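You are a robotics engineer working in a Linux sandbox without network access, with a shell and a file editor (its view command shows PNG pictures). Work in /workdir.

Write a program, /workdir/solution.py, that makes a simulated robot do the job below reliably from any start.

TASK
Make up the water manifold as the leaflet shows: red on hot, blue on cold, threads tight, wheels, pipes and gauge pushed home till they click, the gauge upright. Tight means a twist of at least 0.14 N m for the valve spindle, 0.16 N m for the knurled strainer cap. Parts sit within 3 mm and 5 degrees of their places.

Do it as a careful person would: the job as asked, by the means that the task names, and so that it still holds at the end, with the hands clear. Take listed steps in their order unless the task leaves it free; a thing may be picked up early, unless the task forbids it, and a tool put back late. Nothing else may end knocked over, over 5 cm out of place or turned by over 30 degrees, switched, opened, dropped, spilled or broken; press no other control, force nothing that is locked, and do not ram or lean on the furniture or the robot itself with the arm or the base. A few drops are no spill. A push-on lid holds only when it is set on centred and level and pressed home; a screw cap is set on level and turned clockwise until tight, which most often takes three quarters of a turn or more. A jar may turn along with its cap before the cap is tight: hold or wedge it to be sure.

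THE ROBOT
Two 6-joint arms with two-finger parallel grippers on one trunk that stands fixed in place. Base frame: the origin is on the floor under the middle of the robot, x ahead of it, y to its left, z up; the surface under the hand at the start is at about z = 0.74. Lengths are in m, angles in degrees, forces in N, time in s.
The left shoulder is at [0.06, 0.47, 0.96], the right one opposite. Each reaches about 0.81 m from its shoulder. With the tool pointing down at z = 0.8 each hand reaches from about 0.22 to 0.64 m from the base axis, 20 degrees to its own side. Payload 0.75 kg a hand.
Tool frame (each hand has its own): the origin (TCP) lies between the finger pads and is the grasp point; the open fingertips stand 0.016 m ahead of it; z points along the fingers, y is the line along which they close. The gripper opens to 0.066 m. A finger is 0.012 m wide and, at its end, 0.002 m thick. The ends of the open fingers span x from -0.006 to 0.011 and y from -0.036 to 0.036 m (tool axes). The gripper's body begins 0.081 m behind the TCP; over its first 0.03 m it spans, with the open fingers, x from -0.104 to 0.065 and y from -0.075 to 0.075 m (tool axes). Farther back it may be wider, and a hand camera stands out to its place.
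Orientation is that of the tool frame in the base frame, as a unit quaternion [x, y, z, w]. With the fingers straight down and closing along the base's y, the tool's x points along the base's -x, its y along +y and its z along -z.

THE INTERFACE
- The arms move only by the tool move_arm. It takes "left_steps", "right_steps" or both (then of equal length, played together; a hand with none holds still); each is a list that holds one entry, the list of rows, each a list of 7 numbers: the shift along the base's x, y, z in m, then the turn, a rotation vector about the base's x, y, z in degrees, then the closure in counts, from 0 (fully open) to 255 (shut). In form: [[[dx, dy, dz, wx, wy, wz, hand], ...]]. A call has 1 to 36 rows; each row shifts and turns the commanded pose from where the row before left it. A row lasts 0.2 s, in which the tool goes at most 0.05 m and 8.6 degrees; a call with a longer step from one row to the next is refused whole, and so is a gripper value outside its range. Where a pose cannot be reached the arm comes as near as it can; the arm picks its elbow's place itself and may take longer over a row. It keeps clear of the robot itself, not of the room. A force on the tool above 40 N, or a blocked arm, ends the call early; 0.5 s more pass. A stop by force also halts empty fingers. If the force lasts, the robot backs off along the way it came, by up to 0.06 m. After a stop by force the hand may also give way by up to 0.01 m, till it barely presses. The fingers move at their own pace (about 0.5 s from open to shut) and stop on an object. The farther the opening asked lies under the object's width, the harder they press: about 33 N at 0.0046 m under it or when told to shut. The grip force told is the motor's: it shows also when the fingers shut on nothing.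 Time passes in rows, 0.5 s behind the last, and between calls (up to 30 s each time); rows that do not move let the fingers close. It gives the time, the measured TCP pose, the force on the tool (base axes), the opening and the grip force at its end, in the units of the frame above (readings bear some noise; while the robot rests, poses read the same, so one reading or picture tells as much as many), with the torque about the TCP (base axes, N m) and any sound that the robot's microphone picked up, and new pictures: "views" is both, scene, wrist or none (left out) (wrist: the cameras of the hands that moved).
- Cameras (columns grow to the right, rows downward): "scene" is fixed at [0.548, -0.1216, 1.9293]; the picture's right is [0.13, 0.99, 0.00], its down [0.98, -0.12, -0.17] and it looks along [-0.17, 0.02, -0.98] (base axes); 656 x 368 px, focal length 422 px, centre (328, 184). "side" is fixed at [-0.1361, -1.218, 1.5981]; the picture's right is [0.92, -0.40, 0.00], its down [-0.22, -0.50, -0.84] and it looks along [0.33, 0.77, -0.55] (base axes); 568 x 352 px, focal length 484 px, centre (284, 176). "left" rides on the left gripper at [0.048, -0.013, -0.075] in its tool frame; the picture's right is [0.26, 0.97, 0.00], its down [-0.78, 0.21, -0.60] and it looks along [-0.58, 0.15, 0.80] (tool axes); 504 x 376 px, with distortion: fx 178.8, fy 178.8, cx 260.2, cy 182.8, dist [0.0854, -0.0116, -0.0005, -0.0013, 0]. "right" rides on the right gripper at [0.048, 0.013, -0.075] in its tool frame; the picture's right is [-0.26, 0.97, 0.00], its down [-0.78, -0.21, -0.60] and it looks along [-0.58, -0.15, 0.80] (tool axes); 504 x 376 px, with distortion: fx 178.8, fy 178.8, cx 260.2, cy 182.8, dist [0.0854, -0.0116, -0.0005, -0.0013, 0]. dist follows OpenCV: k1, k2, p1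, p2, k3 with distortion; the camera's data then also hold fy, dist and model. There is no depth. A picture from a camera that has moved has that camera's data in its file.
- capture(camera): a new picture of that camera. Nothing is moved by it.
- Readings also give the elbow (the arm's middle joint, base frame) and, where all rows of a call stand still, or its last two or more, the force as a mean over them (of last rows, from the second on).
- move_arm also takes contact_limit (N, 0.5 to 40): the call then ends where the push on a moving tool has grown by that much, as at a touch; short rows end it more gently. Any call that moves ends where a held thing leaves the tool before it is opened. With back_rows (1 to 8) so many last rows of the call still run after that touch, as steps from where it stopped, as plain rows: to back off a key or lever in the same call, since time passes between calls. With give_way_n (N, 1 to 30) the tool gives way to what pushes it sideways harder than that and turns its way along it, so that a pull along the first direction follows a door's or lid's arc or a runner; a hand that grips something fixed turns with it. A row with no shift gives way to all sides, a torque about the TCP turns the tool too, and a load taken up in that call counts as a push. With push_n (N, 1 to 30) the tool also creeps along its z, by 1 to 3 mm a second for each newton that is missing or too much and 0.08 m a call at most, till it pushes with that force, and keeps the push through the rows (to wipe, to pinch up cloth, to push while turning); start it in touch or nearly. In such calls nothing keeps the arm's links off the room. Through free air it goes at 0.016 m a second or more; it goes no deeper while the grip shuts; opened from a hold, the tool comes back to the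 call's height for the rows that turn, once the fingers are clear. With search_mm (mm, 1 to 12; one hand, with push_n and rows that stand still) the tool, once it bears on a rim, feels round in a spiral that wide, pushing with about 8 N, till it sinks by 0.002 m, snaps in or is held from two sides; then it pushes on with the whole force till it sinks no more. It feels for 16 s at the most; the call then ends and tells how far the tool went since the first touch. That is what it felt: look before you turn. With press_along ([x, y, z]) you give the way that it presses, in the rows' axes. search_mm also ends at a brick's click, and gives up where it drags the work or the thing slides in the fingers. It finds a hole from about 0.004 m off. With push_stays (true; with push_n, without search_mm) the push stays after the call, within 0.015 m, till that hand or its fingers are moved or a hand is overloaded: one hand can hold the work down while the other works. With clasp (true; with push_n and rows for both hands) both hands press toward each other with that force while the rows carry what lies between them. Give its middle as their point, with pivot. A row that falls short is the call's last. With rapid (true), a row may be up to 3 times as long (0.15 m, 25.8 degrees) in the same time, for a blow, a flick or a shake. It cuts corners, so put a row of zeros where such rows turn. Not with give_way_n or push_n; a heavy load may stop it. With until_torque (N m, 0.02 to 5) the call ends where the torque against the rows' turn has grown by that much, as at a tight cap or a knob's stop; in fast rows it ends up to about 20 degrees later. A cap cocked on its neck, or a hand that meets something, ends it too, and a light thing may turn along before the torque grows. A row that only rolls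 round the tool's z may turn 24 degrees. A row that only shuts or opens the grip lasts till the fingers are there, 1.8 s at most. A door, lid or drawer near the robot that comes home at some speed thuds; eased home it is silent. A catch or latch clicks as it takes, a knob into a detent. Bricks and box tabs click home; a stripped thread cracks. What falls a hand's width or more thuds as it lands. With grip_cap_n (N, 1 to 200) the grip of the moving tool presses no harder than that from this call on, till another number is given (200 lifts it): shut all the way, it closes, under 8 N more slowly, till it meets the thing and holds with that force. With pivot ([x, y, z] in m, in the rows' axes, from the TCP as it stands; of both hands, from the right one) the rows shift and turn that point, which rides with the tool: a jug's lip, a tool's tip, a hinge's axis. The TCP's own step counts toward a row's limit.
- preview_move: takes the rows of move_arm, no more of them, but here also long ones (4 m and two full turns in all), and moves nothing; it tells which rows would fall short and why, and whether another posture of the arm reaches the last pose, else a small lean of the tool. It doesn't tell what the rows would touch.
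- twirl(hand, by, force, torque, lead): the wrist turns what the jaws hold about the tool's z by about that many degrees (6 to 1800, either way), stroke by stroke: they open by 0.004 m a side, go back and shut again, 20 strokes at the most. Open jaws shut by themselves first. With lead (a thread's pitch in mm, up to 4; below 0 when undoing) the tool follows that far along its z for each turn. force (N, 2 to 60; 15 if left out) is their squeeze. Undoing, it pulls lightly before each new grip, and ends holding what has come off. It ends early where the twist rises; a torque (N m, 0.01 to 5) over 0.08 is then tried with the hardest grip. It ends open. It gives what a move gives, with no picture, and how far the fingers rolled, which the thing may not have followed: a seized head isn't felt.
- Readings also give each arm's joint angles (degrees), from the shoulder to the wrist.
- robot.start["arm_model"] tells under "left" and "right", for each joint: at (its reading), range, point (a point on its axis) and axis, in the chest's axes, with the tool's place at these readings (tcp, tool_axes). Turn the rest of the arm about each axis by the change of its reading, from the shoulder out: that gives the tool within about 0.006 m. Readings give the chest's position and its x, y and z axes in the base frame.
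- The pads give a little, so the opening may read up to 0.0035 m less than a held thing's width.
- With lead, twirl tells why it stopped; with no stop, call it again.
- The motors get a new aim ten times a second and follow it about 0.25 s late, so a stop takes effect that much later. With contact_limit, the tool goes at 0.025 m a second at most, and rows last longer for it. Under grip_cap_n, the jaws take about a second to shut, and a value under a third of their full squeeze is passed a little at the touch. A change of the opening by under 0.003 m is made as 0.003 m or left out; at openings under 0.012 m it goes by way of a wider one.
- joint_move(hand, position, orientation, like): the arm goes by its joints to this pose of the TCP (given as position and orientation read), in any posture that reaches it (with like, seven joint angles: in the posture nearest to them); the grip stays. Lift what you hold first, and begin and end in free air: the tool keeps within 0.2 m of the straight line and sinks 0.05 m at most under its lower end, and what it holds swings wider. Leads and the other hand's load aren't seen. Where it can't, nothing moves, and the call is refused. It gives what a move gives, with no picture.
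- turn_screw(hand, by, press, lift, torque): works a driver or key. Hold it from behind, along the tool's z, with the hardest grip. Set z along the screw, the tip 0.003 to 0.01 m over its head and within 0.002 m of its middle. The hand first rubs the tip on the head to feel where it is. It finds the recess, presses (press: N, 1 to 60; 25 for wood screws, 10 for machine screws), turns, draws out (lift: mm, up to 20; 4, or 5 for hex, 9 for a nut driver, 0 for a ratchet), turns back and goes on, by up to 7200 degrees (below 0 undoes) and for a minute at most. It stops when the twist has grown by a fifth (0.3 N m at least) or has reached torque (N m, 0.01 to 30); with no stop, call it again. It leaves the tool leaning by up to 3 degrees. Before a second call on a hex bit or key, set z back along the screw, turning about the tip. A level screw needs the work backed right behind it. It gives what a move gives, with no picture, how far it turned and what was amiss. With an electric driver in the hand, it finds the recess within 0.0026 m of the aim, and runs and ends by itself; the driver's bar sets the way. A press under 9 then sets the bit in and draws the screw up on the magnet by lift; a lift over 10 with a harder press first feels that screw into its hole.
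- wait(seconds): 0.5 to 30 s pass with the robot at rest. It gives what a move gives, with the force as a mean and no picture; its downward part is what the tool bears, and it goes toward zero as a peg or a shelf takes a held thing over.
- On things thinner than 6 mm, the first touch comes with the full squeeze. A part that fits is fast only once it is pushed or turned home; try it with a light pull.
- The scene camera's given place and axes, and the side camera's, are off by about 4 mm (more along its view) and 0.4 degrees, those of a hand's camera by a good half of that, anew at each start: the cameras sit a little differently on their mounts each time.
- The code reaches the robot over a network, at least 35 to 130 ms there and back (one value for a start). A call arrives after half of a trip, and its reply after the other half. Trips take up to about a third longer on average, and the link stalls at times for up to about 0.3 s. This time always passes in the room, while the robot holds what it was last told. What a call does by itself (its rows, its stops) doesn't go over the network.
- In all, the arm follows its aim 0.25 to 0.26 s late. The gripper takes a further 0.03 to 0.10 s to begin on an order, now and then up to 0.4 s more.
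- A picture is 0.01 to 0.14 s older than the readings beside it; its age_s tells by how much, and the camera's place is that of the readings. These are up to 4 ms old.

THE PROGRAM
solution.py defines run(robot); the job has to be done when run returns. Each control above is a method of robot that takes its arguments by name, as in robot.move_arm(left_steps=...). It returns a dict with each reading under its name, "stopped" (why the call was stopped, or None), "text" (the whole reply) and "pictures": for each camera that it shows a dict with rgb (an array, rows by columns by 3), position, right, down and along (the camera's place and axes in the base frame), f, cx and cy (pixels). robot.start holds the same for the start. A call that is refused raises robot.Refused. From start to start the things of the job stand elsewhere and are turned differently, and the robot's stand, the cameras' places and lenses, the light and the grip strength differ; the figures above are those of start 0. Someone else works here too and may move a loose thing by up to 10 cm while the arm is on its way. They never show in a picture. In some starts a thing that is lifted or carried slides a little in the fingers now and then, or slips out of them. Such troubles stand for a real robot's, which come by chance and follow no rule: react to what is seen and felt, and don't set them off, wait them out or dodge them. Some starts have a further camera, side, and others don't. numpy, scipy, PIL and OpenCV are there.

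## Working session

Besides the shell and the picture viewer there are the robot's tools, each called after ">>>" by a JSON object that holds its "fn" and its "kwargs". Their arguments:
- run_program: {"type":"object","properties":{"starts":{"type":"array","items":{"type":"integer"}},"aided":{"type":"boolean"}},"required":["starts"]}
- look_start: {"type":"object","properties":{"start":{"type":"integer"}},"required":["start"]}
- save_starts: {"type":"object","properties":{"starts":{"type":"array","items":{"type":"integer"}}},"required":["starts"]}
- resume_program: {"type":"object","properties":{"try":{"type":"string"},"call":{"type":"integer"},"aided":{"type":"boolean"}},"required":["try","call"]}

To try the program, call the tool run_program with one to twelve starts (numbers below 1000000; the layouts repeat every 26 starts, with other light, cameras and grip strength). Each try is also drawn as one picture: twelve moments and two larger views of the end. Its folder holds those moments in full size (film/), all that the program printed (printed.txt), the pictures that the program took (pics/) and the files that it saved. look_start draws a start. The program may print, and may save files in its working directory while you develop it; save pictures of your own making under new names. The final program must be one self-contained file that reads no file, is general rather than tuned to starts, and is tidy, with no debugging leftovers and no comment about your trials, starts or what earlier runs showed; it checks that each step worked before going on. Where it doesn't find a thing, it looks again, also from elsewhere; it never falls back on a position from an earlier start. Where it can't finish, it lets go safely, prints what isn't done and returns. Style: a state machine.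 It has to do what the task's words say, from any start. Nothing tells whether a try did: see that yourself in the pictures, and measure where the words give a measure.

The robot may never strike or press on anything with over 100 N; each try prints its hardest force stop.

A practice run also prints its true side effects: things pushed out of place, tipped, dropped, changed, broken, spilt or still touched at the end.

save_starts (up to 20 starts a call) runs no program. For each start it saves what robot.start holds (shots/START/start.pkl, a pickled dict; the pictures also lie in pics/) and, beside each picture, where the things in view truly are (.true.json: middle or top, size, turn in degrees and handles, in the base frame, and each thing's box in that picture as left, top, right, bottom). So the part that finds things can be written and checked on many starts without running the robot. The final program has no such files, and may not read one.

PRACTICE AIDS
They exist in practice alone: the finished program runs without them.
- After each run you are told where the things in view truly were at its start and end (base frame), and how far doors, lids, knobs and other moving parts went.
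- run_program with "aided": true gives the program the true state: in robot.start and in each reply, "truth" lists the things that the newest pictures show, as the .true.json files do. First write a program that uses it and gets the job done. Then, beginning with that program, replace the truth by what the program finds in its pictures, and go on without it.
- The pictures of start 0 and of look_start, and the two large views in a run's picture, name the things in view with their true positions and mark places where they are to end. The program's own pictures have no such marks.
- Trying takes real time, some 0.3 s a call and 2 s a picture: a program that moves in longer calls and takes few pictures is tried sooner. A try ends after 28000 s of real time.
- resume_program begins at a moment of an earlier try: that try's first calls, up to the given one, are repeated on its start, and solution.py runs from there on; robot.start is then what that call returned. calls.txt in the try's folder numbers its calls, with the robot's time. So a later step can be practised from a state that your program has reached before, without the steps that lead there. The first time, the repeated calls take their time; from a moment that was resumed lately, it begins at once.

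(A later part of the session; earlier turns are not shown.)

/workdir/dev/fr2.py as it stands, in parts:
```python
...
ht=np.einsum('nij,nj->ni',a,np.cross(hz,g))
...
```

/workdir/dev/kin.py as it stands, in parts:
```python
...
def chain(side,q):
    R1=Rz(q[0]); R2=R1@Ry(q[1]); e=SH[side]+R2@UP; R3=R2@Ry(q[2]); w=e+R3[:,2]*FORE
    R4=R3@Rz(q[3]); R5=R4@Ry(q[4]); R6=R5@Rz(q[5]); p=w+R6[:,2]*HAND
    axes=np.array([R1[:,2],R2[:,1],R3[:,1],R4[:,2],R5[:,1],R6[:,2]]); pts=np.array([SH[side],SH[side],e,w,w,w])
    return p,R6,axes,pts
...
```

```bash
cd /workdir/dev; cat > fr5.py <<'E'
exec(open('fr3.py').read().split('def model')[0])
md=np.abs(D).sum(1)>0
def taus(back):
    TT=[]
    for q,w in zip(Q,W):
        p,R,a,o=chain(side,q); p=p-R[:,2]*back
        TT.append(np.cross(a,p-o)@w[:3]+a@w[3:])
    return np.array(TT)
for b in (0.17,0.18,0.19,0.2,0.21): print(b,np.std((taus(b)*D)[md],0))
TT=taus(HAND)
for j in range(6):
    G={0:np.zeros((len(Q),0)),1:np.c_[s2,s23,ht[:,1]],2:np.c_[s23,ht[:,2]],3:ht[:,3:4],4:ht[:,4:5],5:ht[:,:0]}[j]
    A=np.c_[TT[:,j],G][md]; x,*_=np.linalg.lstsq(A,E[md,j],rcond=None)
    print(j,'kp',1/x[0],'sag',np.degrees(x[1:]),'res',np.degrees(np.std(A@x-E[md,j])))
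    A=np.c_[np.ones(len(Q)),G][md]; x,*_=np.linalg.lstsq(A,-(TT*D)[md,j],rcond=None); print('   fric Nm',x,np.std(A@x+(TT*D)[md,j]))
for r,t in list(zip(rows,TT))[:62]: print(r[1],np.degrees(r[3]).round(2),t.round(2))
E
python fr5.py
```

```text
0.17 [0.11  0.622 0.272 0.044 0.243 0.041]
0.18 [0.101 0.619 0.26  0.039 0.167 0.041]
0.19 [0.094 0.625 0.262 0.036 0.106 0.041]
0.2 [0.09  0.638 0.277 0.034 0.096 0.041]
0.21 [0.089 0.658 0.302 0.035 0.149 0.041]
0 kp 88.99902559727833 sag [] res 0.1206820142019586
   fric Nm [0.146] 0.09014489056919713
1 kp 100.07826667662826 sag [0.986 0.516 0.054] res 0.16981852528250363
   fric Nm [-1.822  0.61   3.656  0.335] 0.5451376013097488
2 kp 185.8084758899716 sag [0.265 0.218] res 0.2170456121835507
   fric Nm [ 1.435 -0.306  0.197] 0.2691188185232366
3 kp 34.40057466773627 sag [0.596] res 0.19896465495888635
   fric Nm [ 0.056 -0.02 ] 0.03407217669754948
4 kp 66.66166551375699 sag [0.316] res 0.2205607115111053
   fric Nm [0.236 0.076] 0.09415301590197307
5 kp 30.20032098280873 sag [] res 0.28849925965011636
   fric Nm [0.015] 0.04073717320974287
jm [ 0.19  0.21 -0.29 -0.28  0.68  0.77] [-0.15 -1.28 -1.14  0.07  0.28  0.07]
close [ 0.19  0.31 -0.09 -0.48  0.48  0.57] [ 0.01 -1.24 -1.12  0.07  0.25  0.06]
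wait [ 0.19  0.31  0.01 -0.48  0.38  0.57] [-0.08 -1.35 -1.    0.06  0.22  0.05]
wait [ 0.19  0.31  0.11 -0.48  0.38  0.57] [-0.02 -1.09 -0.65  0.04  0.23  0.03]
wait [ 0.09  0.41  0.11 -0.48  0.38  0.57] [-0.09 -1.06 -0.45  0.05  0.19  0.05]
up5 [ 0.09  1.    0.32 -0.68  0.08  0.77] [-0.2  -0.34  0.51  0.   -0.28 -0.01]
up5 [ 0.09  1.58  0.54 -0.68 -0.02  0.77] [ 0.    0.82  0.73 -0.   -0.27 -0.01]
up5 [ 0.09  2.05  0.68 -0.58 -0.03  0.57] [ 0.25  1.8   1.39 -0.02 -0.3  -0.01]
up5 [ 0.09  2.41  0.54 -0.48  0.16  0.57] [ 0.21  2.56  1.58 -0.02 -0.26 -0.03]
up5 [ 0.09  2.55  0.5  -0.48  0.14  0.58] [ 0.27  2.62  1.54 -0.01 -0.26 -0.01]
up5 [ 0.09  2.49  0.59 -0.48  0.12  0.58] [ 0.09  2.58  1.54 -0.01 -0.27 -0.01]
dn5 [ 0.09  1.95  0.2  -0.48  0.74  0.58] [ 0.48  1.53  1.2  -0.04  0.3  -0.04]
dn5 [ 0.09  1.41 -0.06 -0.48  0.56  0.57] [ 0.08  0.64 -0.35 -0.02  0.3  -0.02]
dn5 [ 0.09  0.85 -0.12 -0.48  0.57  0.47] [ 0.03 -0.22 -1.19  0.01  0.31  0.01]
dn5 [ 0.09  0.28 -0.16 -0.38  0.48  0.47] [ 0.11 -1.25 -1.04  0.02  0.29  0.02]
dn5 [ 0.09  0.2  -0.18 -0.48  0.58  0.47] [-0.12 -1.48 -1.21  0.08  0.31  0.07]
dn5 [ 0.09  0.21 -0.19 -0.48  0.48  0.47] [-0.21 -1.54 -1.23  0.05  0.3   0.05]
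dn5 [ 0.09  0.31 -0.18 -0.48  0.57  0.57] [-0.15 -1.37 -1.   -0.    0.29  0.01]
dn5 [ 0.09  0.3  -0.15 -0.58  0.46  0.57] [-0.05 -1.32 -1.09  0.03  0.33  0.03]
dn5 [ 0.09  0.28 -0.21 -0.57  0.44  0.57] [-0.18 -1.38 -1.15  0.04  0.33  0.04]
dn5 [ 0.09  0.25 -0.16 -0.57  0.61  0.67] [-0.2  -1.38 -1.11  0.05  0.32  0.06]
wait [ 0.09  0.25 -0.16 -0.57  0.61  0.67] [-0.21 -1.44 -1.12  0.04  0.28  0.05]
wait [ 0.09  0.25 -0.06 -0.67  0.61  0.67] [-0.05 -1.41 -0.92  0.    0.2   0.  ]
wait [ 0.09  0.25 -0.06 -0.57  0.51  0.67] [ 0.02 -1.26 -0.61 -0.02  0.29 -0.01]
wait [ 0.09  0.35 -0.06 -0.57  0.51  0.67] [ 0.08 -1.24 -0.63 -0.01  0.23 -0.02]
wait [ 0.09  0.45  0.14 -0.57  0.41  0.67] [ 0.03 -1.17 -0.39  0.    0.13  0.01]
wait [ 0.09  0.55  0.14 -0.57  0.41  0.67] [ 0.02 -0.87 -0.11 -0.03  0.08 -0.02]
y2 [-0.09  0.5   0.23 -0.54  0.37  0.52] [-0.24 -0.79 -0.13  0.05 -0.14  0.05]
y2 [-0.07  0.55  0.32 -0.51  0.33  0.48] [-0.46 -0.7   0.25  0.05 -0.18  0.06]
y2 [-0.15  0.5   0.42 -0.49  0.28  0.45] [-0.34 -1.01  0.84  0.06 -0.14  0.06]
y2 [-0.13  0.44  0.41 -0.58  0.22  0.53] [-0.29 -1.13  1.11  0.06 -0.24  0.06]
-y2 [ 0.15  0.5   0.32 -0.69  0.28  0.85] [ 0.24 -0.84  0.41 -0.06 -0.04 -0.05]
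-y2 [ 0.23  0.55  0.22 -0.81  0.33  0.88] [ 0.36 -0.64 -0.02 -0.07  0.02 -0.07]
-y2 [ 0.31  0.6   0.13 -1.14  0.37  1.32] [ 0.52 -0.56 -0.45 -0.06  0.2  -0.06]
-y2 [ 0.19  0.65  0.04 -0.77  0.41  0.87] [ 0.3  -0.45 -0.47 -0.02  0.04 -0.01]
dn [ 0.19  0.18 -0.15 -1.45  0.77  1.54] [-0.34 -1.62 -0.77  0.09  0.32  0.09]
wait [ 0.19  0.28 -0.05 -1.55  0.57  1.64] [-0.33 -1.4  -0.82  0.07  0.31  0.07]
wait [ 0.19  0.28 -0.05 -1.55  0.57  1.64] [-0.14 -1.42 -0.74  0.01  0.27  0.01]
wait [ 0.19  0.28 -0.05 -1.55  0.47  1.64] [-0.24 -1.28 -0.62  0.03  0.29  0.03]
dn5 [ 0.19  0.27 -0.06 -1.44  0.59  1.53] [-0.17 -1.44 -0.14  0.07  0.3   0.07]
dn5 [ 0.19  0.25 -0.04 -1.54  0.69  1.63] [-0.13 -1.32 -0.26  0.09  0.28  0.09]
dn5 [ 0.19  0.33  0.09 -1.83  0.49  1.82] [-0.27 -1.38 -0.28  0.04  0.31  0.04]
dn5 [ 0.19  0.3   0.13 -2.11  0.57  2.1 ] [-0.13 -1.33 -0.18  0.04  0.3   0.04]
dn5 [ 0.19  0.36  0.19 -2.09  0.55  2.08] [-0.16 -1.46  0.27  0.05  0.29  0.05]
dn5 [ 0.19 -0.08  0.16 -2.46  0.52  2.56] [ 0.17 -3.17  0.49  0.08  0.3   0.05]
dn5 [ 0.19 -0.63  0.25 -3.01  0.48  3.41] [ 0.22 -5.48  0.29  0.17  0.27  0.13]
dn5 [ 0.19 -1.19  0.26 -3.31  0.43  3.9 ] [ 0.59 -7.4   0.71  0.2   0.24  0.16]
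dn5 [ 0.19 -1.86  0.28 -3.66  0.47  4.35] [ 0.59 -8.91  0.31  0.23  0.21  0.2 ]
dn5 [ 0.19 -2.32  0.32 -8.14  0.3   9.23] [  0.92 -10.29   0.32   0.19   0.21   0.18]
jm [ 0.09  0.18 -0.15  1.45  0.07 -1.66] [ 0.52 -1.08 -0.91 -0.04 -0.24 -0.04]
dn [ 0.09 -0.63  0.15  4.09  0.58 -3.89] [ 0.59 -4.58 -0.14  0.04  0.39  0.  ]
jm [-0.01  2.43  0.71  0.72 -0.14 -0.92] [-0.45  2.47  1.58  0.05 -0.25  0.04]
jm [-0.32  2.33  0.79  0.53 -0.2  -0.52] [-0.39  2.43  1.37  0.04 -0.24 -0.  ]
dq [-0.12  2.23  0.69  0.13  0.5  -0.02] [-0.04  2.44  1.67 -0.06  0.26 -0.06]
dq [ 0.18  0.13 -0.01  0.33 -0.2  -0.22] [ 0.07 -1.38 -1.22  0.08 -0.28  0.07]
jm [ 0.13  2.01 -0.03 -0.15 -0.39 -0.2 ] [ 0.21  2.42 -1.13 -0.05 -0.27 -0.  ]
dq [ 0.23  2.31  0.47 -0.15  0.41 -0.  ] [0.05 2.14 1.39 0.03 0.28 0.  ]
dq [-0.07 -0.29  0.27 -0.05 -0.49  0.1 ] [-0.1  -1.14 -1.07 -0.09 -0.2   0.  ]
jm [-0.14  1.88 -0.26 -0.17  0.57  0.26] [-0.25  2.05 -0.95 -0.06  0.28 -0.03]
dq [ 0.16  1.68  0.04 -0.27 -0.23  0.16] [ 0.25  1.9  -1.09 -0.04 -0.19 -0.03]
dq [-0.24 -0.12  0.84  0.03  0.27 -0.34] [-0.25 -0.97  1.46  0.04  0.27  0.01]
jm [-0.21  0.13  0.78  0.42  0.26 -0.58] [-0.08 -1.37  1.34  0.08  0.13  0.07]
```

```bash
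mkdir -p /workdir/src; cd /workdir/src
cat > m1_kin.py <<'E'
# ---------------------------------------------------------------- geometry and kinematics

MM = 0.001
DEG = np.pi / 180
X, Y, Z = np.eye(3)
SIDES = ('left', 'right')
READING_SIGN = {'left': np.array([-1., 1, 1, -1, 1, -1]), 'right': np.ones(6)}
SHOULDER = {'left': np.array([0.06, 0.47, 0.96]), 'right': np.array([0.06, -0.47, 0.96])}
JOINT_MIN = np.radians([-175, -104, 2, -175, -105, -175])
JOINT_MAX = np.radians([175, 70, 178, 175, 126, 175])
UPPER_ARM = np.array([0.05955, 0, 0.3])
FOREARM = 0.3
HAND = 0.1997
MAX_OPENING = 0.066


def rot_x(a):
    c, s = np.cos(a), np.sin(a)
    return np.array([[1, 0, 0], [0, c, -s], [0, s, c]])


def rot_y(a):
    c, s = np.cos(a), np.sin(a)
    return np.array([[c, 0, s], [0, 1, 0], [-s, 0, c]])


def rot_z(a):
    c, s = np.cos(a), np.sin(a)
    return np.array([[c, -s, 0], [s, c, 0], [0, 0, 1]])


def to_matrix(vector):
    return cv2.Rodrigues(np.asarray(vector, float))[0]


def to_vector(matrix):
    return Rotation.from_matrix(matrix).as_rotvec()


def norm(v):
    return float(np.linalg.norm(v))


def unit(v):
    return np.asarray(v, float) / max(norm(v), 1e-12)


def wrap(a, period=2 * np.pi):
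    return (a + period / 2) % period - period / 2


def angle_between(a, b):
    return float(np.arccos(np.clip(unit(a) @ unit(b), -1, 1)))


def heading(v):
    return float(np.arctan2(v[1], v[0]))


def shortest_turn(a, b):
    """The smallest rotation that takes direction a to direction b."""
    axis = np.cross(a, b)
    if norm(axis) < 1e-9:
        axis = np.cross(a, X if abs(unit(a)[0]) < 0.9 else Y)
    return to_matrix(unit(axis) * angle_between(a, b))


class Pose:
    """A rigid transform: place p and axes R."""

    def __init__(self, p=(0, 0, 0), R=np.eye(3)):
        self.p = np.array(p, float)
        self.R = R

    def __matmul__(self, other):
        return Pose(self.p + self.R @ other.p, self.R @ other.R)

    def inv(self):
        return Pose(-self.R.T @ self.p, self.R.T)

    def apply(self, points):
        return points @ self.R.T + self.p

    def local(self, points):
        return (points - self.p) @ self.R

    def shifted(self, d):
        return Pose(self.p + d, self.R)

    def turned(self, turn, about):
        return Pose(about + turn @ (self.p - about), turn @ self.R)

    def toward(self, other, t):
        return Pose(self.p + t * (other.p - self.p), to_matrix(t * to_vector(other.R @ self.R.T)) @ self.R)

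    @property
    def axis(self):
        return self.R[:, 2]


def tool_axes(azimuth, lean, roll=0.0):
    """Fingers down, then leaned so that they point toward azimuth; the camera is on the low side."""
    return rot_z(azimuth) @ rot_y(np.pi - lean) @ rot_z(roll)


def chain(side, q):
    """Tool pose, joint axes and a point on each axis."""
    r1 = rot_z(q[0])
    r2 = r1 @ rot_y(q[1])
    r3 = r2 @ rot_y(q[2])
    r4 = r3 @ rot_z(q[3])
    r5 = r4 @ rot_y(q[4])
    r6 = r5 @ rot_z(q[5])
    base = SHOULDER[side]
    elbow = base + r2 @ UPPER_ARM
    wrist = elbow + r3[:, 2] * FOREARM
    axes = np.array([r1[:, 2], r2[:, 1], r3[:, 1], r4[:, 2], r5[:, 1], r6[:, 2]])
    return Pose(wrist + r6[:, 2] * HAND, r6), axes, np.array([base, base, elbow, wrist, wrist, wrist])


def forward(side, q):
    return chain(side, q)[0]


def jacobian(side, q):
    tool, axes, points = chain(side, q)
    return np.vstack([np.cross(axes, tool.p - points).T, axes.T])


def inverse(side, tool, near=np.zeros(6)):
    """The joint angles nearest to `near` that give this tool pose, or None."""
    w = tool.p - tool.axis * HAND - SHOULDER[side]
    upper, bend = norm(UPPER_ARM), np.arctan2(UPPER_ARM[0], UPPER_ARM[2])
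    c = (w @ w - upper ** 2 - FOREARM ** 2) / (2 * upper * FOREARM)
    if abs(c) > 1:
        return None
    e = np.arccos(c)
    q1 = heading(w)
    q2 = np.arctan2(np.hypot(w[0], w[1]), w[2]) - np.arctan2(FOREARM * np.sin(e), upper + FOREARM * c) - bend
    q3 = e + bend
    m = (rot_z(q1) @ rot_y(q2 + q3)).T @ tool.R
    q4, q5, q6 = np.arctan2(m[1, 2], m[0, 2]), np.arccos(np.clip(m[2, 2], -1, 1)), np.arctan2(m[2, 1], -m[2, 0])
    options = [np.array([q1, q2, q3, q4, q5, q6]),
               np.array([q1, q2, q3, wrap(q4 + np.pi), -q5, wrap(q6 + np.pi)])]
    options = [q for q in options if (q > JOINT_MIN).all() and (q < JOINT_MAX).all()]
    return min(options, key=lambda q: np.abs(q - near)[3:].sum()) if options else None
E
cat > m2_arm.py <<'E'
# ---------------------------------------------------------------- arm control

STIFFNESS = np.array([180., 185, 360, 40, 110, 30])
ROW_SHIFT = 0.048
ROW_TURN = 8.4 * DEG
MAX_ROWS = 36


class Trouble(Exception):
    """A step did not go as planned; the state machine decides how to go on."""


class Arm:
    """One arm. Its soft joints sag and stick, so each is aimed past its goal by what it is known to trail."""

    def __init__(self, robot, side):
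        self.robot, self.side = robot, side
        self.offset = np.zeros(6)
        self.trail = np.zeros((2, 6))
        self.way = np.zeros(6)
        self.closure = 0
        self.command = None
        self.read(robot.start)

    def read(self, reply):
        """Blends the coarse joint readings with the finer reading of the tool's pose."""
        side = self.side
        q = np.radians(np.delete(np.array(reply[side + '_joint angles'], float), 2)) * READING_SIGN[side]
        tool = forward(side, q)
        turn = Rotation.from_quat(reply[side + '_orientation']).as_matrix() @ tool.R.T
        weight = np.repeat([1 / (0.05 * MM), 1 / (0.04 * DEG)], 3)
        rows = np.vstack([jacobian(side, q) * weight[:, None], np.eye(6) / (0.03 * DEG)])
        miss = np.r_[np.r_[reply[side + '_position'] - tool.p, to_vector(turn)] * weight, np.zeros(6)]
        self.q = q + np.linalg.lstsq(rows, miss, rcond=None)[0]
        self.opening = reply[side + '_opening']
        self.force = np.array(reply.get(side + '_mean force', reply[side + '_ft_force']), float)
        self.torque = np.array(reply[side + '_ft_torque'], float)
        self.reply = reply

    @property
    def tool(self):
        return forward(self.side, self.q + self.offset)

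    def solve(self, tool, near=None):
        q = inverse(self.side, tool, self.q if near is None else near)
        return None if q is None else q - self.offset

    def aim(self, q, way):
        """The command that brings the joints to q when each comes from the given side (-1 to 1)."""
        upper, fore = np.sin(q[1] + 0.2), np.sin(q[1] + q[2])
        tool, axes, _ = chain(self.side, q)
        hand = axes @ np.cross(tool.axis, -Z)
        sag = np.array([0, 1.0 * upper + 0.72 * fore + 0.08 * hand[1], 0.33 * fore + 0.19 * hand[2],
                        0.2 * hand[3], 0.25 * hand[4], 0])
        friction = np.array([0.13, 0.6 * upper + 0.85 * fore + 0.15 * hand[1], 0.4, 0.13, 0.25, 0.17])
        learned = self.trail[0] * (1 - way) / 2 + self.trail[1] * (1 + way) / 2
        return q + (friction * way - sag) * DEG + learned

    def learn(self, goal, gain):
        miss = np.clip(goal - self.q, -0.6 * DEG, 0.6 * DEG) * gain * np.abs(self.way)
        self.trail[0] += miss * np.where(self.way < 0, 1, 0.3)
        self.trail[1] += miss * np.where(self.way > 0, 1, 0.3)
        self.trail = np.clip(self.trail, -1.2 * DEG, 1.2 * DEG)

    def swing(self, q):
        """Goes by the joints through free air; this also makes the command known again."""
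        self.way = np.where(np.abs(q - self.q) > 0.5 * DEG, np.sign(q - self.q), 0)
        command = np.clip(self.aim(q, self.way), JOINT_MIN, JOINT_MAX)
        tool = forward(self.side, command)
        like = np.insert(np.degrees(command * READING_SIGN[self.side]), 2, 0)
        try:
            self.read(self.robot.joint_move(hand=self.side, position=tool.p.tolist(), like=like.tolist(),
                                            orientation=Rotation.from_matrix(tool.R).as_quat().tolist()))
        except self.robot.Refused as why:
            raise Trouble(f'the {self.side} arm cannot swing there ({why})')
        self.command = command
        self.check_stop()

    def check_stop(self):
        if self.reply['stopped']:
            self.command = None
            raise Trouble(f"the {self.side} arm {self.reply['stopped']}")

    def play(self, commands, closures=None, rapid=False, **options):
        """Sends joint commands, one a row, as the tool steps that move_arm takes."""
        if self.command is None:
            self.command = self.q.copy()
        closures = closures or [self.closure] * len(commands)
        scale = 3 if rapid else 1
        if rapid:
            options['rapid'] = True
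        rows, last = [], forward(self.side, self.command)
        for command, closure in zip(commands, closures):
            tool = forward(self.side, command)
            shift, turn = tool.p - last.p, to_vector(tool.R @ last.R.T)
            n = max(1, int(np.ceil(max(norm(shift) / ROW_SHIFT, norm(turn) / ROW_TURN) / scale)))
            rows += [(np.r_[shift, np.degrees(turn)] / n).tolist() + [int(closure)]] * n
            last = tool
        self.closure = closures[-1]
        self.command = commands[-1]
        for i in range(0, len(rows), MAX_ROWS):
            self.read(self.robot.move_arm(**{self.side + '_steps': [rows[i:i + MAX_ROWS]]}, **options))
            self.check_stop()

    def commands_along(self, path):
        """Commands for a list of tool poses, and the joint angles that they should end at."""
        commands, q, turning = [], self.q, self.q.copy()
        for tool in path:
            q = self.solve(tool, q)
            if q is None:
                raise Trouble(f'a pose is out of the reach of the {self.side} arm')
            moved = np.abs(q - turning) > 0.03 * DEG
            self.way = np.where(moved, np.sign(q - turning), self.way if commands else 0)
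            turning = np.where(moved, q, turning)
            commands.append(self.aim(q, self.way))
        return commands, q

    def follow(self, path, gain=0.5, **options):
        commands, q = self.commands_along(path)
        self.play(commands, **options)
        self.learn(q, gain)

    def line(self, goal, step=0.03, start=None):
        """Poses on the straight way to the goal; the last steps are shorter, to arrive gently."""
        start = start or self.tool
        size = max(norm(goal.p - start.p) / step, norm(to_vector(goal.R @ start.R.T)) / (7 * DEG))
        n = max(1, int(np.ceil(size)))
        ts = np.arange(1, n + 1) / n
        if size > 0.5:
            ts = np.r_[ts[:-1], 1 - 0.25 / n, 1]
        return [start.toward(goal, t) for t in ts]

    def go(self, goal, step=0.03, **options):
        self.follow(self.line(goal, step), **options)

    def miss(self, goal):
        tool = self.tool
        return norm(goal.p - tool.p), norm(to_vector(goal.R @ tool.R.T))

    def settle(self, goal, within=0.6 * MM, tries=4):
        for _ in range(tries):
            shift, turn = self.miss(goal)
            if shift < within and turn < 1 * DEG:
                return
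            self.follow([goal], gain=0.9)

    def grip(self, opening, **options):
        self.closure = int(round(255 * (1 - np.clip(opening / MAX_OPENING, 0, 1))))
        self.play([self.command if self.command is not None else self.q], **options)
E
cat > m0_head.py <<'E'
"""Makes up the water manifold: spindles, wheels, strainer, cap, gauge and pipes, in the leaflet's order."""

import cv2
import numpy as np
from scipy import ndimage
from scipy.optimize import least_squares, minimize
from scipy.spatial.transform import Rotation
E
cat > ../build.sh <<'E'
#!/bin/bash
# usage: build.sh [experiment file]
cd /workdir
out=solution.py; : > $out
first=1
for f in src/m[0-9]*.py; do [ $first = 1 ] || printf '\n\n' >> $out; cat $f >> $out; first=0; done
cp $out dev/lib.py
[ -n "$1" ] && { printf '\n\n' >> $out; cat "$1" >> $out; }
python -m py_compile $out
E
chmod +x ../build.sh; mkdir -p ../exp
cat > ../exp/e1.py <<'E'
import pickle, time
np.set_printoptions(precision=2,suppress=True,linewidth=200)
def run(robot):
    t0=time.time()
    R=Arm(robot,'right'); L=Arm(robot,'left'); log=[]
    def show(tag,a,g):
        t=a.tool; print(tag,a.reply['t'],'dp',(t.p-g.p)*1000,'dq',np.degrees(a.q-a.solve(g)),'way',a.way,a.reply['stopped'])
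    L.swing(L.solve(Pose([0.25,0.5,1.02],tool_axes(0,0))))
    rng=np.random.default_rng(0)
    for a in (R,L):
        sg=1 if a is L else -1
        for i in range(6):
            p=np.array([rng.uniform(0.45,0.55),sg*rng.uniform(0,0.3),0.92]); az=heading(p-SHOULDER[a.side])+rng.uniform(-.4,.4)
            g=Pose(p,tool_axes(az,30*DEG))
            if a.solve(g.shifted(Z*0.04)) is None: continue
            a.swing(a.solve(g.shifted(Z*0.04))); show('swing',a,g.shifted(Z*0.04))
            a.go(g); show('go',a,g)
            for k in range(3): a.follow([g],gain=0.9); show(' fix',a,g)
            g=g.shifted(np.r_[rng.normal(0,1.5*MM,2),-5*MM])
            for k in range(2): a.follow([g],gain=0.9); show(' step',a,g)
        print(np.degrees(a.trail))
        a.swing(a.solve(Pose([0.25,sg*0.5,1.02],tool_axes(0,0))))
    print('real',time.time()-t0)
    # finger outlines
    R.swing(R.solve(Pose([0.33,-0.10,0.86],tool_axes(20*DEG,10*DEG))))
    for o in (0.066,0.05,0.036,0.024,0.012,0):
        R.grip(o); print(o,R.closure,R.opening,R.reply['t']); robot.capture(camera='right')
    R.grip(0.066)
    for roll in (0,90,-90,170):
        R.swing(R.solve(Pose([0.36,-0.08,0.93],tool_axes(0,0,roll*DEG))))
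        g=Pose([0.30,0.10,0.97],tool_axes(-90*DEG,95*DEG)); L.swing(L.solve(g))
        pic=robot.capture(camera='left'); log.append((pic['pictures']['left'],R.q.copy(),L.q.copy()))
        pic=robot.capture(camera='side'); log.append((pic['pictures']['side'],R.q.copy(),L.q.copy()))
    L.swing(L.solve(Pose([0.25,0.5,1.02],tool_axes(0,0))))
    pickle.dump(log,open('log.pkl','wb'))
    print('real',time.time()-t0,R.reply['t'])
E
cd ..; ./build.sh exp/e1.py
```

```text
(no output)
```

>>> {"fn": "run_program", "kwargs": {"starts": [0,1,2]}}

```text
start 0: the program ran to its end; ended at 116 s after 118 calls; force stops 0; side effects: none; picture: runs/007_start0/film.png
truly, at the start (base frame, m): mesh strainer middle [0.333, -0.505, 0.787], turned -75.0 degrees; valve spindle middle [0.387, -0.593, 0.752], turned -112.0 degrees; red handwheel middle [0.399, 0.068, 0.751], turned 72.0 degrees; red pipe tail middle [0.337, 0.187, 0.754], turned -90.0 degrees; valve spindle middle [0.333, -0.313, 0.752], turned -141.0 degrees; red handwheel middle [0.605, 0.26, 0.751], turned -49.0 degrees; red pipe tail middle [0.337, 0.281, 0.754], turned -90.0 degrees; valve spindle middle [0.345, -0.228, 0.752], turned 23.0 degrees; blue handwheel middle [0.608, -0.023, 0.751], turned -150.0 degrees; blue pipe tail middle [0.337, 0.137, 0.754], turned -90.0 degrees; valve spindle middle [0.401, -0.144, 0.752], turned 178.0 degrees; blue handwheel middle [0.424, -0.002, 0.751], turned 32.0 degrees; blue pipe tail middle [0.337, 0.235, 0.754], turned -90.0 degrees; knurled strainer cap middle [0.433, -0.487, 0.773], turned -116.0 degrees; pressure gauge middle [0.281, -0.08, 0.763], turned 68.0 degrees
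truly, at the end (base frame, m): mesh strainer middle [0.333, -0.505, 0.787], turned -75.0 degrees; valve spindle middle [0.387, -0.593, 0.752], turned -112.0 degrees; red handwheel middle [0.399, 0.068, 0.751], turned 72.0 degrees; red pipe tail middle [0.337, 0.187, 0.754], turned -90.0 degrees; valve spindle middle [0.333, -0.313, 0.752], turned -141.0 degrees; red handwheel middle [0.605, 0.26, 0.751], turned -49.0 degrees; red pipe tail middle [0.337, 0.281, 0.754], turned -90.0 degrees; valve spindle middle [0.345, -0.228, 0.752], turned 23.0 degrees; blue handwheel middle [0.608, -0.023, 0.751], turned -150.0 degrees; blue pipe tail middle [0.337, 0.137, 0.754], turned -90.0 degrees; valve spindle middle [0.401, -0.144, 0.752], turned 178.0 degrees; blue handwheel middle [0.424, -0.002, 0.751], turned 32.0 degrees; blue pipe tail middle [0.337, 0.235, 0.754], turned -90.0 degrees; knurled strainer cap middle [0.433, -0.487, 0.773], turned -116.0 degrees; pressure gauge middle [0.281, -0.08, 0.763], turned 68.0 degrees; folded orange t-shirt middle [0.445, 0.688, 0.769], turned -89.0 degrees
q [ 0.03 -0.18  0.65  0.09 -0.66 -0.34] way [ 0.  1. -1.  1.  1. -1.] None
go 67.9 dp [ 0.08 -0.03 -0.1 ] dq [ 0.02 -0.03  0.1  -0.05 -0.15 -0.05] way [ 0.  1.  1.  1. -1. -1.] None
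 fix 68.7 dp [-0.14  0.35 -0.28] dq [-0.02 -0.02  0.08  0.16  0.   -0.13] way [ 0.  0. -1.  1.  1.  1.] None
 fix 69.5 dp [ 0.08 -0.25  0.81] dq [-0.01 -0.03 -0.09 -0.03  0.05 -0.16] way [ 0.  0. -1. -1.  0.  1.] None
 fix 70.2 dp [ 0.47 -0.64  1.2 ] dq [-0.01 -0.03 -0.09 -0.02 -0.12 -0.16] way [ 0.  0.  1.  1. -1.  1.] None
 step 71.0 dp [-0.05 -0.7   0.01] dq [-0.09  0.07 -0.1   0.18 -0.   -0.32] way [ 1.  1.  1. -1. -1.  1.] None
 step 71.8 dp [-0.92  0.29 -1.89] dq [-0.04  0.05  0.2   0.04  0.    0.26] way [ 1. -1.  1. -1.  0.  1.] None
swing 72.8 dp [ 0.01 -0.52  1.01] dq [ 0.09 -0.14  0.09 -0.43 -0.25  0.24] way [-1. -1. -1.  1.  1. -1.] None
go 74.2 dp [-0.02 -1.42  1.1 ] dq [-0.06  0.2  -0.62 -0.27  0.49 -0.22] way [-1.  1.  1.  1. -1. -1.] None
 fix 75.0 dp [ 0.67  1.21 -0.58] dq [ 0.14 -0.13  0.39  0.04 -0.42  0.17] way [ 1. -1.  1.  1. -1.  1.] None
 fix 75.8 dp [-0.51  0.48 -0.1 ] dq [ 0.01 -0.11  0.18 -0.06 -0.01  0.1 ] way [-1.  1. -1. -1.  1. -1.] None
 fix 76.6 dp [-0.95 -0.26 -0.68] dq [-0.03  0.06 -0.07 -0.26  0.24  0.09] way [ 0.  1. -1.  1.  0. -1.] None
 step 77.4 dp [-0.72  1.03 -0.2 ] dq [-0.06 -0.02 -0.03  0.26  0.47 -0.17] way [-1.  1. -1.  1. -1. -1.] None
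 step 78.2 dp [ 0.12 -0.4   1.1 ] dq [-0.08 -0.01 -0.15  0.23  0.12 -0.18] way [ 1.  0.  0. -1. -1.  1.] None
swing 79.5 dp [ 2.17 -2.    2.42] dq [-0.08  0.25 -0.74  0.28  0.2  -0.27] way [ 1. -1.  1. -1. -1.  1.] None
go 80.6 dp [ 1.38 -1.8   3.03] dq [-0.02 -0.09 -0.3  -0.04 -0.2   0.01] way [ 1.  1.  1.  1. -1. -1.] None
 fix 81.5 dp [ 0.85 -0.71  0.89] dq [ 0.05 -0.03 -0.02 -0.08 -0.34  0.14] way [0. 1. 1. 1. 1. 0.] None
 fix 82.3 dp [-0.83  0.91 -1.19] dq [ 0.02  0.07 -0.04 -0.2   0.43  0.1 ] way [-1.  0.  0.  1.  1. -1.] None
 fix 83.1 dp [ 0.06  1.1  -0.79] dq [ 0.03  0.11 -0.12  0.17  0.42 -0.19] way [ 0. -1.  1.  1. -1. -1.] None
 step 83.9 dp [ 1.56 -1.61  0.79] dq [ 0.05  0.04  0.   -0.   -0.77  0.08] way [-1.  1.  1.  1. -1. -1.] None
 step 84.7 dp [ 0.47 -1.33  0.2 ] dq [-0.04  0.04  0.03 -0.   -0.46 -0.02] way [-1. -1.  0.  0.  1. -1.] None
[[ 0.02 -0.2   0.01  0.02  0.21  0.08]
 [ 0.06 -0.2   0.08  0.    0.19  0.07]]
real 58.605499267578125
0.066 0 0.066 89.3
0.05 62 0.0501 90.4
0.036 116 0.036 91.5
0.024 162 0.024 92.6
0.012 209 0.012 93.6
0 255 0.0 94.7
real 83.84110379219055 110.5

start 1: the program ran to its end; ended at 113 s after 118 calls; force stops 0; side effects: none; picture: runs/007_start1/film.png
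truly, at the start (base frame, m): mesh strainer middle [0.323, -0.399, 0.787], turned -103.0 degrees; valve spindle middle [0.357, -0.136, 0.752], turned 146.0 degrees; red handwheel middle [0.586, 0.413, 0.751], turned 175.0 degrees; red pipe tail middle [0.337, 0.287, 0.754], turned -90.0 degrees; valve spindle middle [0.42, 0.034, 0.752], turned 56.0 degrees; red handwheel middle [0.619, 0.211, 0.751], turned 167.0 degrees; red pipe tail middle [0.337, 0.381, 0.754], turned -90.0 degrees; valve spindle middle [0.284, -0.073, 0.752], turned 37.0 degrees; blue handwheel middle [0.617, 0.28, 0.751], turned 142.0 degrees; blue pipe tail middle [0.337, 0.237, 0.754], turned -90.0 degrees; valve spindle middle [0.532, -0.273, 0.752], turned 88.0 degrees; blue handwheel middle [0.321, 0.01, 0.751], turned -75.0 degrees; blue pipe tail middle [0.337, 0.335, 0.754], turned -90.0 degrees; knurled strainer cap middle [0.394, -0.427, 0.773], turned -85.0 degrees; pressure gauge middle [0.507, -0.42, 0.763], turned -122.0 degrees
truly, at the end (base frame, m): mesh strainer middle [0.323, -0.399, 0.787], turned -103.0 degrees; valve spindle middle [0.357, -0.136, 0.752], turned 146.0 degrees; red handwheel middle [0.586, 0.413, 0.751], turned 175.0 degrees; red pipe tail middle [0.337, 0.287, 0.754], turned -90.0 degrees; valve spindle middle [0.42, 0.034, 0.752], turned 56.0 degrees; red handwheel middle [0.619, 0.211, 0.751], turned 167.0 degrees; red pipe tail middle [0.337, 0.381, 0.754], turned -90.0 degrees; valve spindle middle [0.284, -0.073, 0.752], turned 37.0 degrees; blue handwheel middle [0.617, 0.28, 0.751], turned 142.0 degrees; blue pipe tail middle [0.337, 0.237, 0.754], turned -90.0 degrees; valve spindle middle [0.532, -0.273, 0.752], turned 88.0 degrees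; blue handwheel middle [0.321, 0.01, 0.751], turned -75.0 degrees; blue pipe tail middle [0.337, 0.335, 0.754], turned -90.0 degrees; knurled strainer cap middle [0.394, -0.427, 0.773], turned -85.0 degrees; pressure gauge middle [0.507, -0.42, 0.763], turned -122.0 degrees; folded orange t-shirt middle [0.445, 0.788, 0.769], turned -89.0 degrees
] dq [ 0.04  0.12 -0.25  0.02  0.15  0.2 ] way [-1.  1. -1.  0.  1. -1.] None
go 66.1 dp [-0.3  -0.45  0.8 ] dq [-0.18  0.05 -0.28  0.54  0.36 -0.15] way [-1.  1.  1.  1. -1. -1.] None
 fix 66.8 dp [0.97 0.16 0.3 ] dq [ 0.03  0.06 -0.11  0.17 -0.06 -0.11] way [ 1. -1.  1. -1. -1.  1.] None
 fix 67.6 dp [0.08 0.06 1.21] dq [ 0.02 -0.15  0.08 -0.04 -0.09 -0.22] way [-1. -1.  1. -1.  1.  1.] None
 fix 68.3 dp [ 1.55 -1.11  0.81] dq [ 0.05  0.38 -0.84 -0.17  0.42  0.34] way [ 0.  1. -1.  1.  1.  1.] None
 step 69.1 dp [ 1.48 -0.64  3.8 ] dq [ 0.05  0.01 -0.68 -0.07  0.43 -0.07] way [ 1.  1.  1.  0. -1.  1.] None
 step 69.8 dp [-1.21  0.46 -2.  ] dq [-0.07 -0.    0.3   0.15 -0.01 -0.33] way [-1.  0.  1.  1. -1.  1.] None
swing 70.8 dp [-0.01  0.69 -0.21] dq [ 0.17 -0.27  0.55 -0.41 -0.54  0.39] way [-1. -1. -1.  1.  1. -1.] None
go 72.2 dp [ 0.12 -0.52  3.89] dq [ 0.17 -0.43  0.11 -0.77 -0.27  1.1 ] way [-1.  1.  1.  1. -1. -1.] None
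 fix 73.0 dp [ 0.16  0.51 -0.6 ] dq [ 0.06  0.02  0.06 -0.04 -0.02  0.29] way [-1.  1. -1.  1.  1. -1.] None
 fix 73.7 dp [-0.   -0.02 -0.19] dq [ 0.01  0.02  0.   -0.05 -0.01  0.2 ] way [-1.  0. -1.  1.  0. -1.] None
 fix 74.5 dp [ 0.65 -0.28  0.41] dq [-0.    0.03 -0.06  0.14 -0.14 -0.5 ] way [ 0.  0.  0.  1.  0. -1.] None
 step 75.2 dp [-1.16  0.09  0.8 ] dq [-0.07 -0.23  0.25  0.02  0.02  0.29] way [-1.  1. -1.  0. -1.  1.] None
 step 76.0 dp [-0.39  0.32 -2.11] dq [-0.08  0.15  0.11  0.33  0.01 -0.29] way [ 1.  1. -1.  0.  0. -1.] None
swing 77.3 dp [1.38 0.67 1.13] dq [ 0.19 -0.05 -0.09 -0.1  -0.08  0.02] way [ 1. -1.  1. -1. -1.  1.] None
go 78.4 dp [ 0.65 -0.09  1.51] dq [ 0.   -0.17  0.09  0.26 -0.27  0.02] way [-1.  1.  1.  1. -1. -1.] None
 fix 79.2 dp [ 0.57 -1.    0.7 ] dq [ 0.04 -0.02 -0.01 -0.23 -0.36  0.3 ] way [ 0.  1. -1. -1.  1.  0.] None
 fix 80.0 dp [-0.24  0.22 -0.28] dq [ 0.02  0.02 -0.02 -0.15  0.12  0.28] way [-1.  0.  0.  1.  1. -1.] None
 fix 80.7 dp [-0.02 -0.11  0.  ] dq [ 0.02 -0.01  0.01 -0.13 -0.05  0.21] way [ 0.  0.  0.  1. -1. -1.] None
 step 81.5 dp [-0.48  0.9   0.32] dq [ 0.09 -0.21  0.26 -0.22 -0.12  0.17] way [-1.  1.  1.  1. -1. -1.] None
 step 82.2 dp [-0.99  0.53 -2.48] dq [-0.1   0.13  0.26  0.37 -0.09 -0.37] way [-1.  1. -1.  1.  1. -1.] None
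[[ 0.09 -0.05 -0.17  0.35  0.16  0.04]
 [ 0.11 -0.18 -0.07  0.02 -0.16 -0.24]]
real 56.27206206321716
0.066 0 0.066 86.9
0.05 62 0.0501 87.9
0.036 116 0.036 88.7
0.024 162 0.0241 89.7
0.012 209 0.012 90.9
0 255 0.0 92.4
real 81.59557962417603 107.7

start 2: the program ran to its end; ended at 111 s after 118 calls; force stops 0; side effects: none; picture: runs/007_start2/film.png
truly, at the start (base frame, m): mesh strainer middle [0.38, -0.417, 0.787], turned -86.0 degrees; valve spindle middle [0.408, 0.057, 0.752], turned -37.0 degrees; red handwheel middle [0.46, 0.156, 0.751], turned -176.0 degrees; red pipe tail middle [0.387, 0.287, 0.754], turned -90.0 degrees; valve spindle middle [0.595, -0.278, 0.752], turned 136.0 degrees; red handwheel middle [0.504, 0.375, 0.751], turned -64.0 degrees; red pipe tail middle [0.387, 0.381, 0.754], turned -90.0 degrees; valve spindle middle [0.392, -0.114, 0.752], turned 82.0 degrees; blue handwheel middle [0.48, 0.048, 0.751], turned -147.0 degrees; blue pipe tail middle [0.387, 0.237, 0.754], turned -90.0 degrees; valve spindle middle [0.432, -0.051, 0.752], turned -51.0 degrees; blue handwheel middle [0.592, 0.272, 0.751], turned 103.0 degrees; blue pipe tail middle [0.387, 0.335, 0.754], turned -90.0 degrees; knurled strainer cap middle [0.442, -0.418, 0.773], turned -89.0 degrees; pressure gauge middle [0.643, -0.09, 0.763], turned -34.0 degrees
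truly, at the end (base frame, m): mesh strainer middle [0.38, -0.417, 0.787], turned -86.0 degrees; valve spindle middle [0.408, 0.057, 0.752], turned -37.0 degrees; red handwheel middle [0.46, 0.156, 0.751], turned -176.0 degrees; red pipe tail middle [0.387, 0.287, 0.754], turned -90.0 degrees; valve spindle middle [0.595, -0.278, 0.752], turned 136.0 degrees; red handwheel middle [0.504, 0.375, 0.751], turned -64.0 degrees; red pipe tail middle [0.387, 0.381, 0.754], turned -90.0 degrees; valve spindle middle [0.392, -0.114, 0.752], turned 82.0 degrees; blue handwheel middle [0.48, 0.048, 0.751], turned -147.0 degrees; blue pipe tail middle [0.387, 0.237, 0.754], turned -90.0 degrees; valve spindle middle [0.432, -0.051, 0.752], turned -51.0 degrees; blue handwheel middle [0.592, 0.272, 0.751], turned 103.0 degrees; blue pipe tail middle [0.387, 0.335, 0.754], turned -90.0 degrees; knurled strainer cap middle [0.442, -0.418, 0.773], turned -89.0 degrees; pressure gauge middle [0.643, -0.09, 0.763], turned -34.0 degrees; folded orange t-shirt middle [0.495, 0.788, 0.769], turned -89.0 degrees
 [ 0.27  0.06  0.45 -0.25 -0.57  0.54] way [ 0.  1. -1.  0.  1. -1.] None
go 65.3 dp [ 0.11 -0.87 -0.71] dq [-0.01  0.31 -0.48 -0.23  0.37  0.54] way [-1.  1.  1.  1. -1. -1.] None
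 fix 66.1 dp [-1.13  0.15  0.59] dq [-0.02 -0.36  0.6  -0.14 -0.43  0.16] way [ 0. -1.  1.  1. -1. -1.] None
 fix 66.9 dp [-0.14  0.56 -1.5 ] dq [ 0.   -0.04  0.38  0.14 -0.36 -0.06] way [ 0.  1. -1.  1.  1. -1.] None
 fix 67.6 dp [ 0.51  0.15 -0.8 ] dq [ 0.    0.22 -0.29  0.14  0.25 -0.04] way [ 0.  1. -1. -1.  1.  1.] None
 step 68.4 dp [2.89 2.08 3.3 ] dq [ 0.29 -0.18 -0.19  0.13  0.01  0.26] way [ 1.  1.  1. -1. -1.  1.] None
 step 69.2 dp [-0.81 -0.33 -1.81] dq [-0.06  0.19 -0.1  -0.06  0.22 -0.08] way [-1.  1.  1. -1.  0. -1.] None
swing 70.1 dp [ 0.35 -0.88 -1.17] dq [ 0.11  0.37 -0.53 -0.61  0.31  0.46] way [-1. -1. -1.  1.  1. -1.] None
go 71.5 dp [ 0.2  -1.72  2.51] dq [ 0.    0.11 -0.7  -0.54  0.48  0.41] way [-1.  1.  1.  1. -1. -1.] None
 fix 72.2 dp [ 0.61 -0.52  2.01] dq [ 0.11  0.12 -0.68 -0.57  0.6   0.48] way [ 0. -1.  1.  1. -1. -1.] None
 fix 73.0 dp [1.4  0.48 0.1 ] dq [ 0.13  0.08 -0.12  0.01 -0.1   0.36] way [-1. -1.  1.  1. -1. -1.] None
 fix 73.8 dp [ 0.98  0.41 -0.08] dq [ 0.03  0.05 -0.02  0.27 -0.12 -0.44] way [-1. -1.  1.  0.  1. -1.] None
 step 74.7 dp [ 0.22 -0.29 -0.8 ] dq [ 0.02  0.08  0.03 -0.08 -0.19 -0.2 ] way [-1.  1. -1. -1. -1.  1.] None
 step 75.6 dp [ 0.35 -0.5   1.7 ] dq [-0.14 -0.13  0.06  0.6  -0.18 -0.09] way [ 0. -1. -1.  1.  1.  1.] None
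swing 76.8 dp [-0.75  0.28 -3.  ] dq [-0.13  0.42 -0.27  0.21  0.69 -0.05] way [ 1. -1.  1. -1. -1.  1.] None
go 78.0 dp [-1.15  0.72 -2.58] dq [ 0.03  0.22 -0.04 -0.42  0.42  0.2 ] way [ 1.  1.  1.  1. -1. -1.] None
 fix 78.8 dp [-1.66 -0.18 -3.59] dq [-0.19  0.29  0.13  0.22  0.1  -0.46] way [-1. -1.  1.  1. -1. -1.] None
 fix 79.5 dp [ 1.17 -1.02  1.09] dq [ 0.04  0.06 -0.22 -0.09 -0.16  0.15] way [ 1. -1. -1. -1. -1.  1.] None
 fix 80.3 dp [-0.52  0.81  1.5 ] dq [-0.02 -0.16 -0.15 -0.01  0.61  0.21] way [-1. -1.  1.  1.  1. -1.] None
 step 81.0 dp [-0.85  0.09  1.7 ] dq [-0.01 -0.33  0.2  -0.18 -0.06 -0.13] way [-1.  1.  1.  1. -1. -1.] None
 step 81.8 dp [-0.44 -1.05  0.6 ] dq [-0.07 -0.04 -0.04 -0.2  -0.05  0.27] way [ 0.  1. -1.  1.  1.  1.] None
[[ 0.01 -0.01  0.11  0.26 -0.03 -0.13]
 [-0.04 -0.11  0.35  0.42 -0.43 -0.37]]
real 56.712231397628784
0.066 0 0.0659 86.3
0.05 62 0.05 87.4
0.036 116 0.0359 88.4
0.024 162 0.0239 89.2
0.012 209 0.012 90.2
0 255 0.0 91.2
real 81.48781871795654 106.5
```

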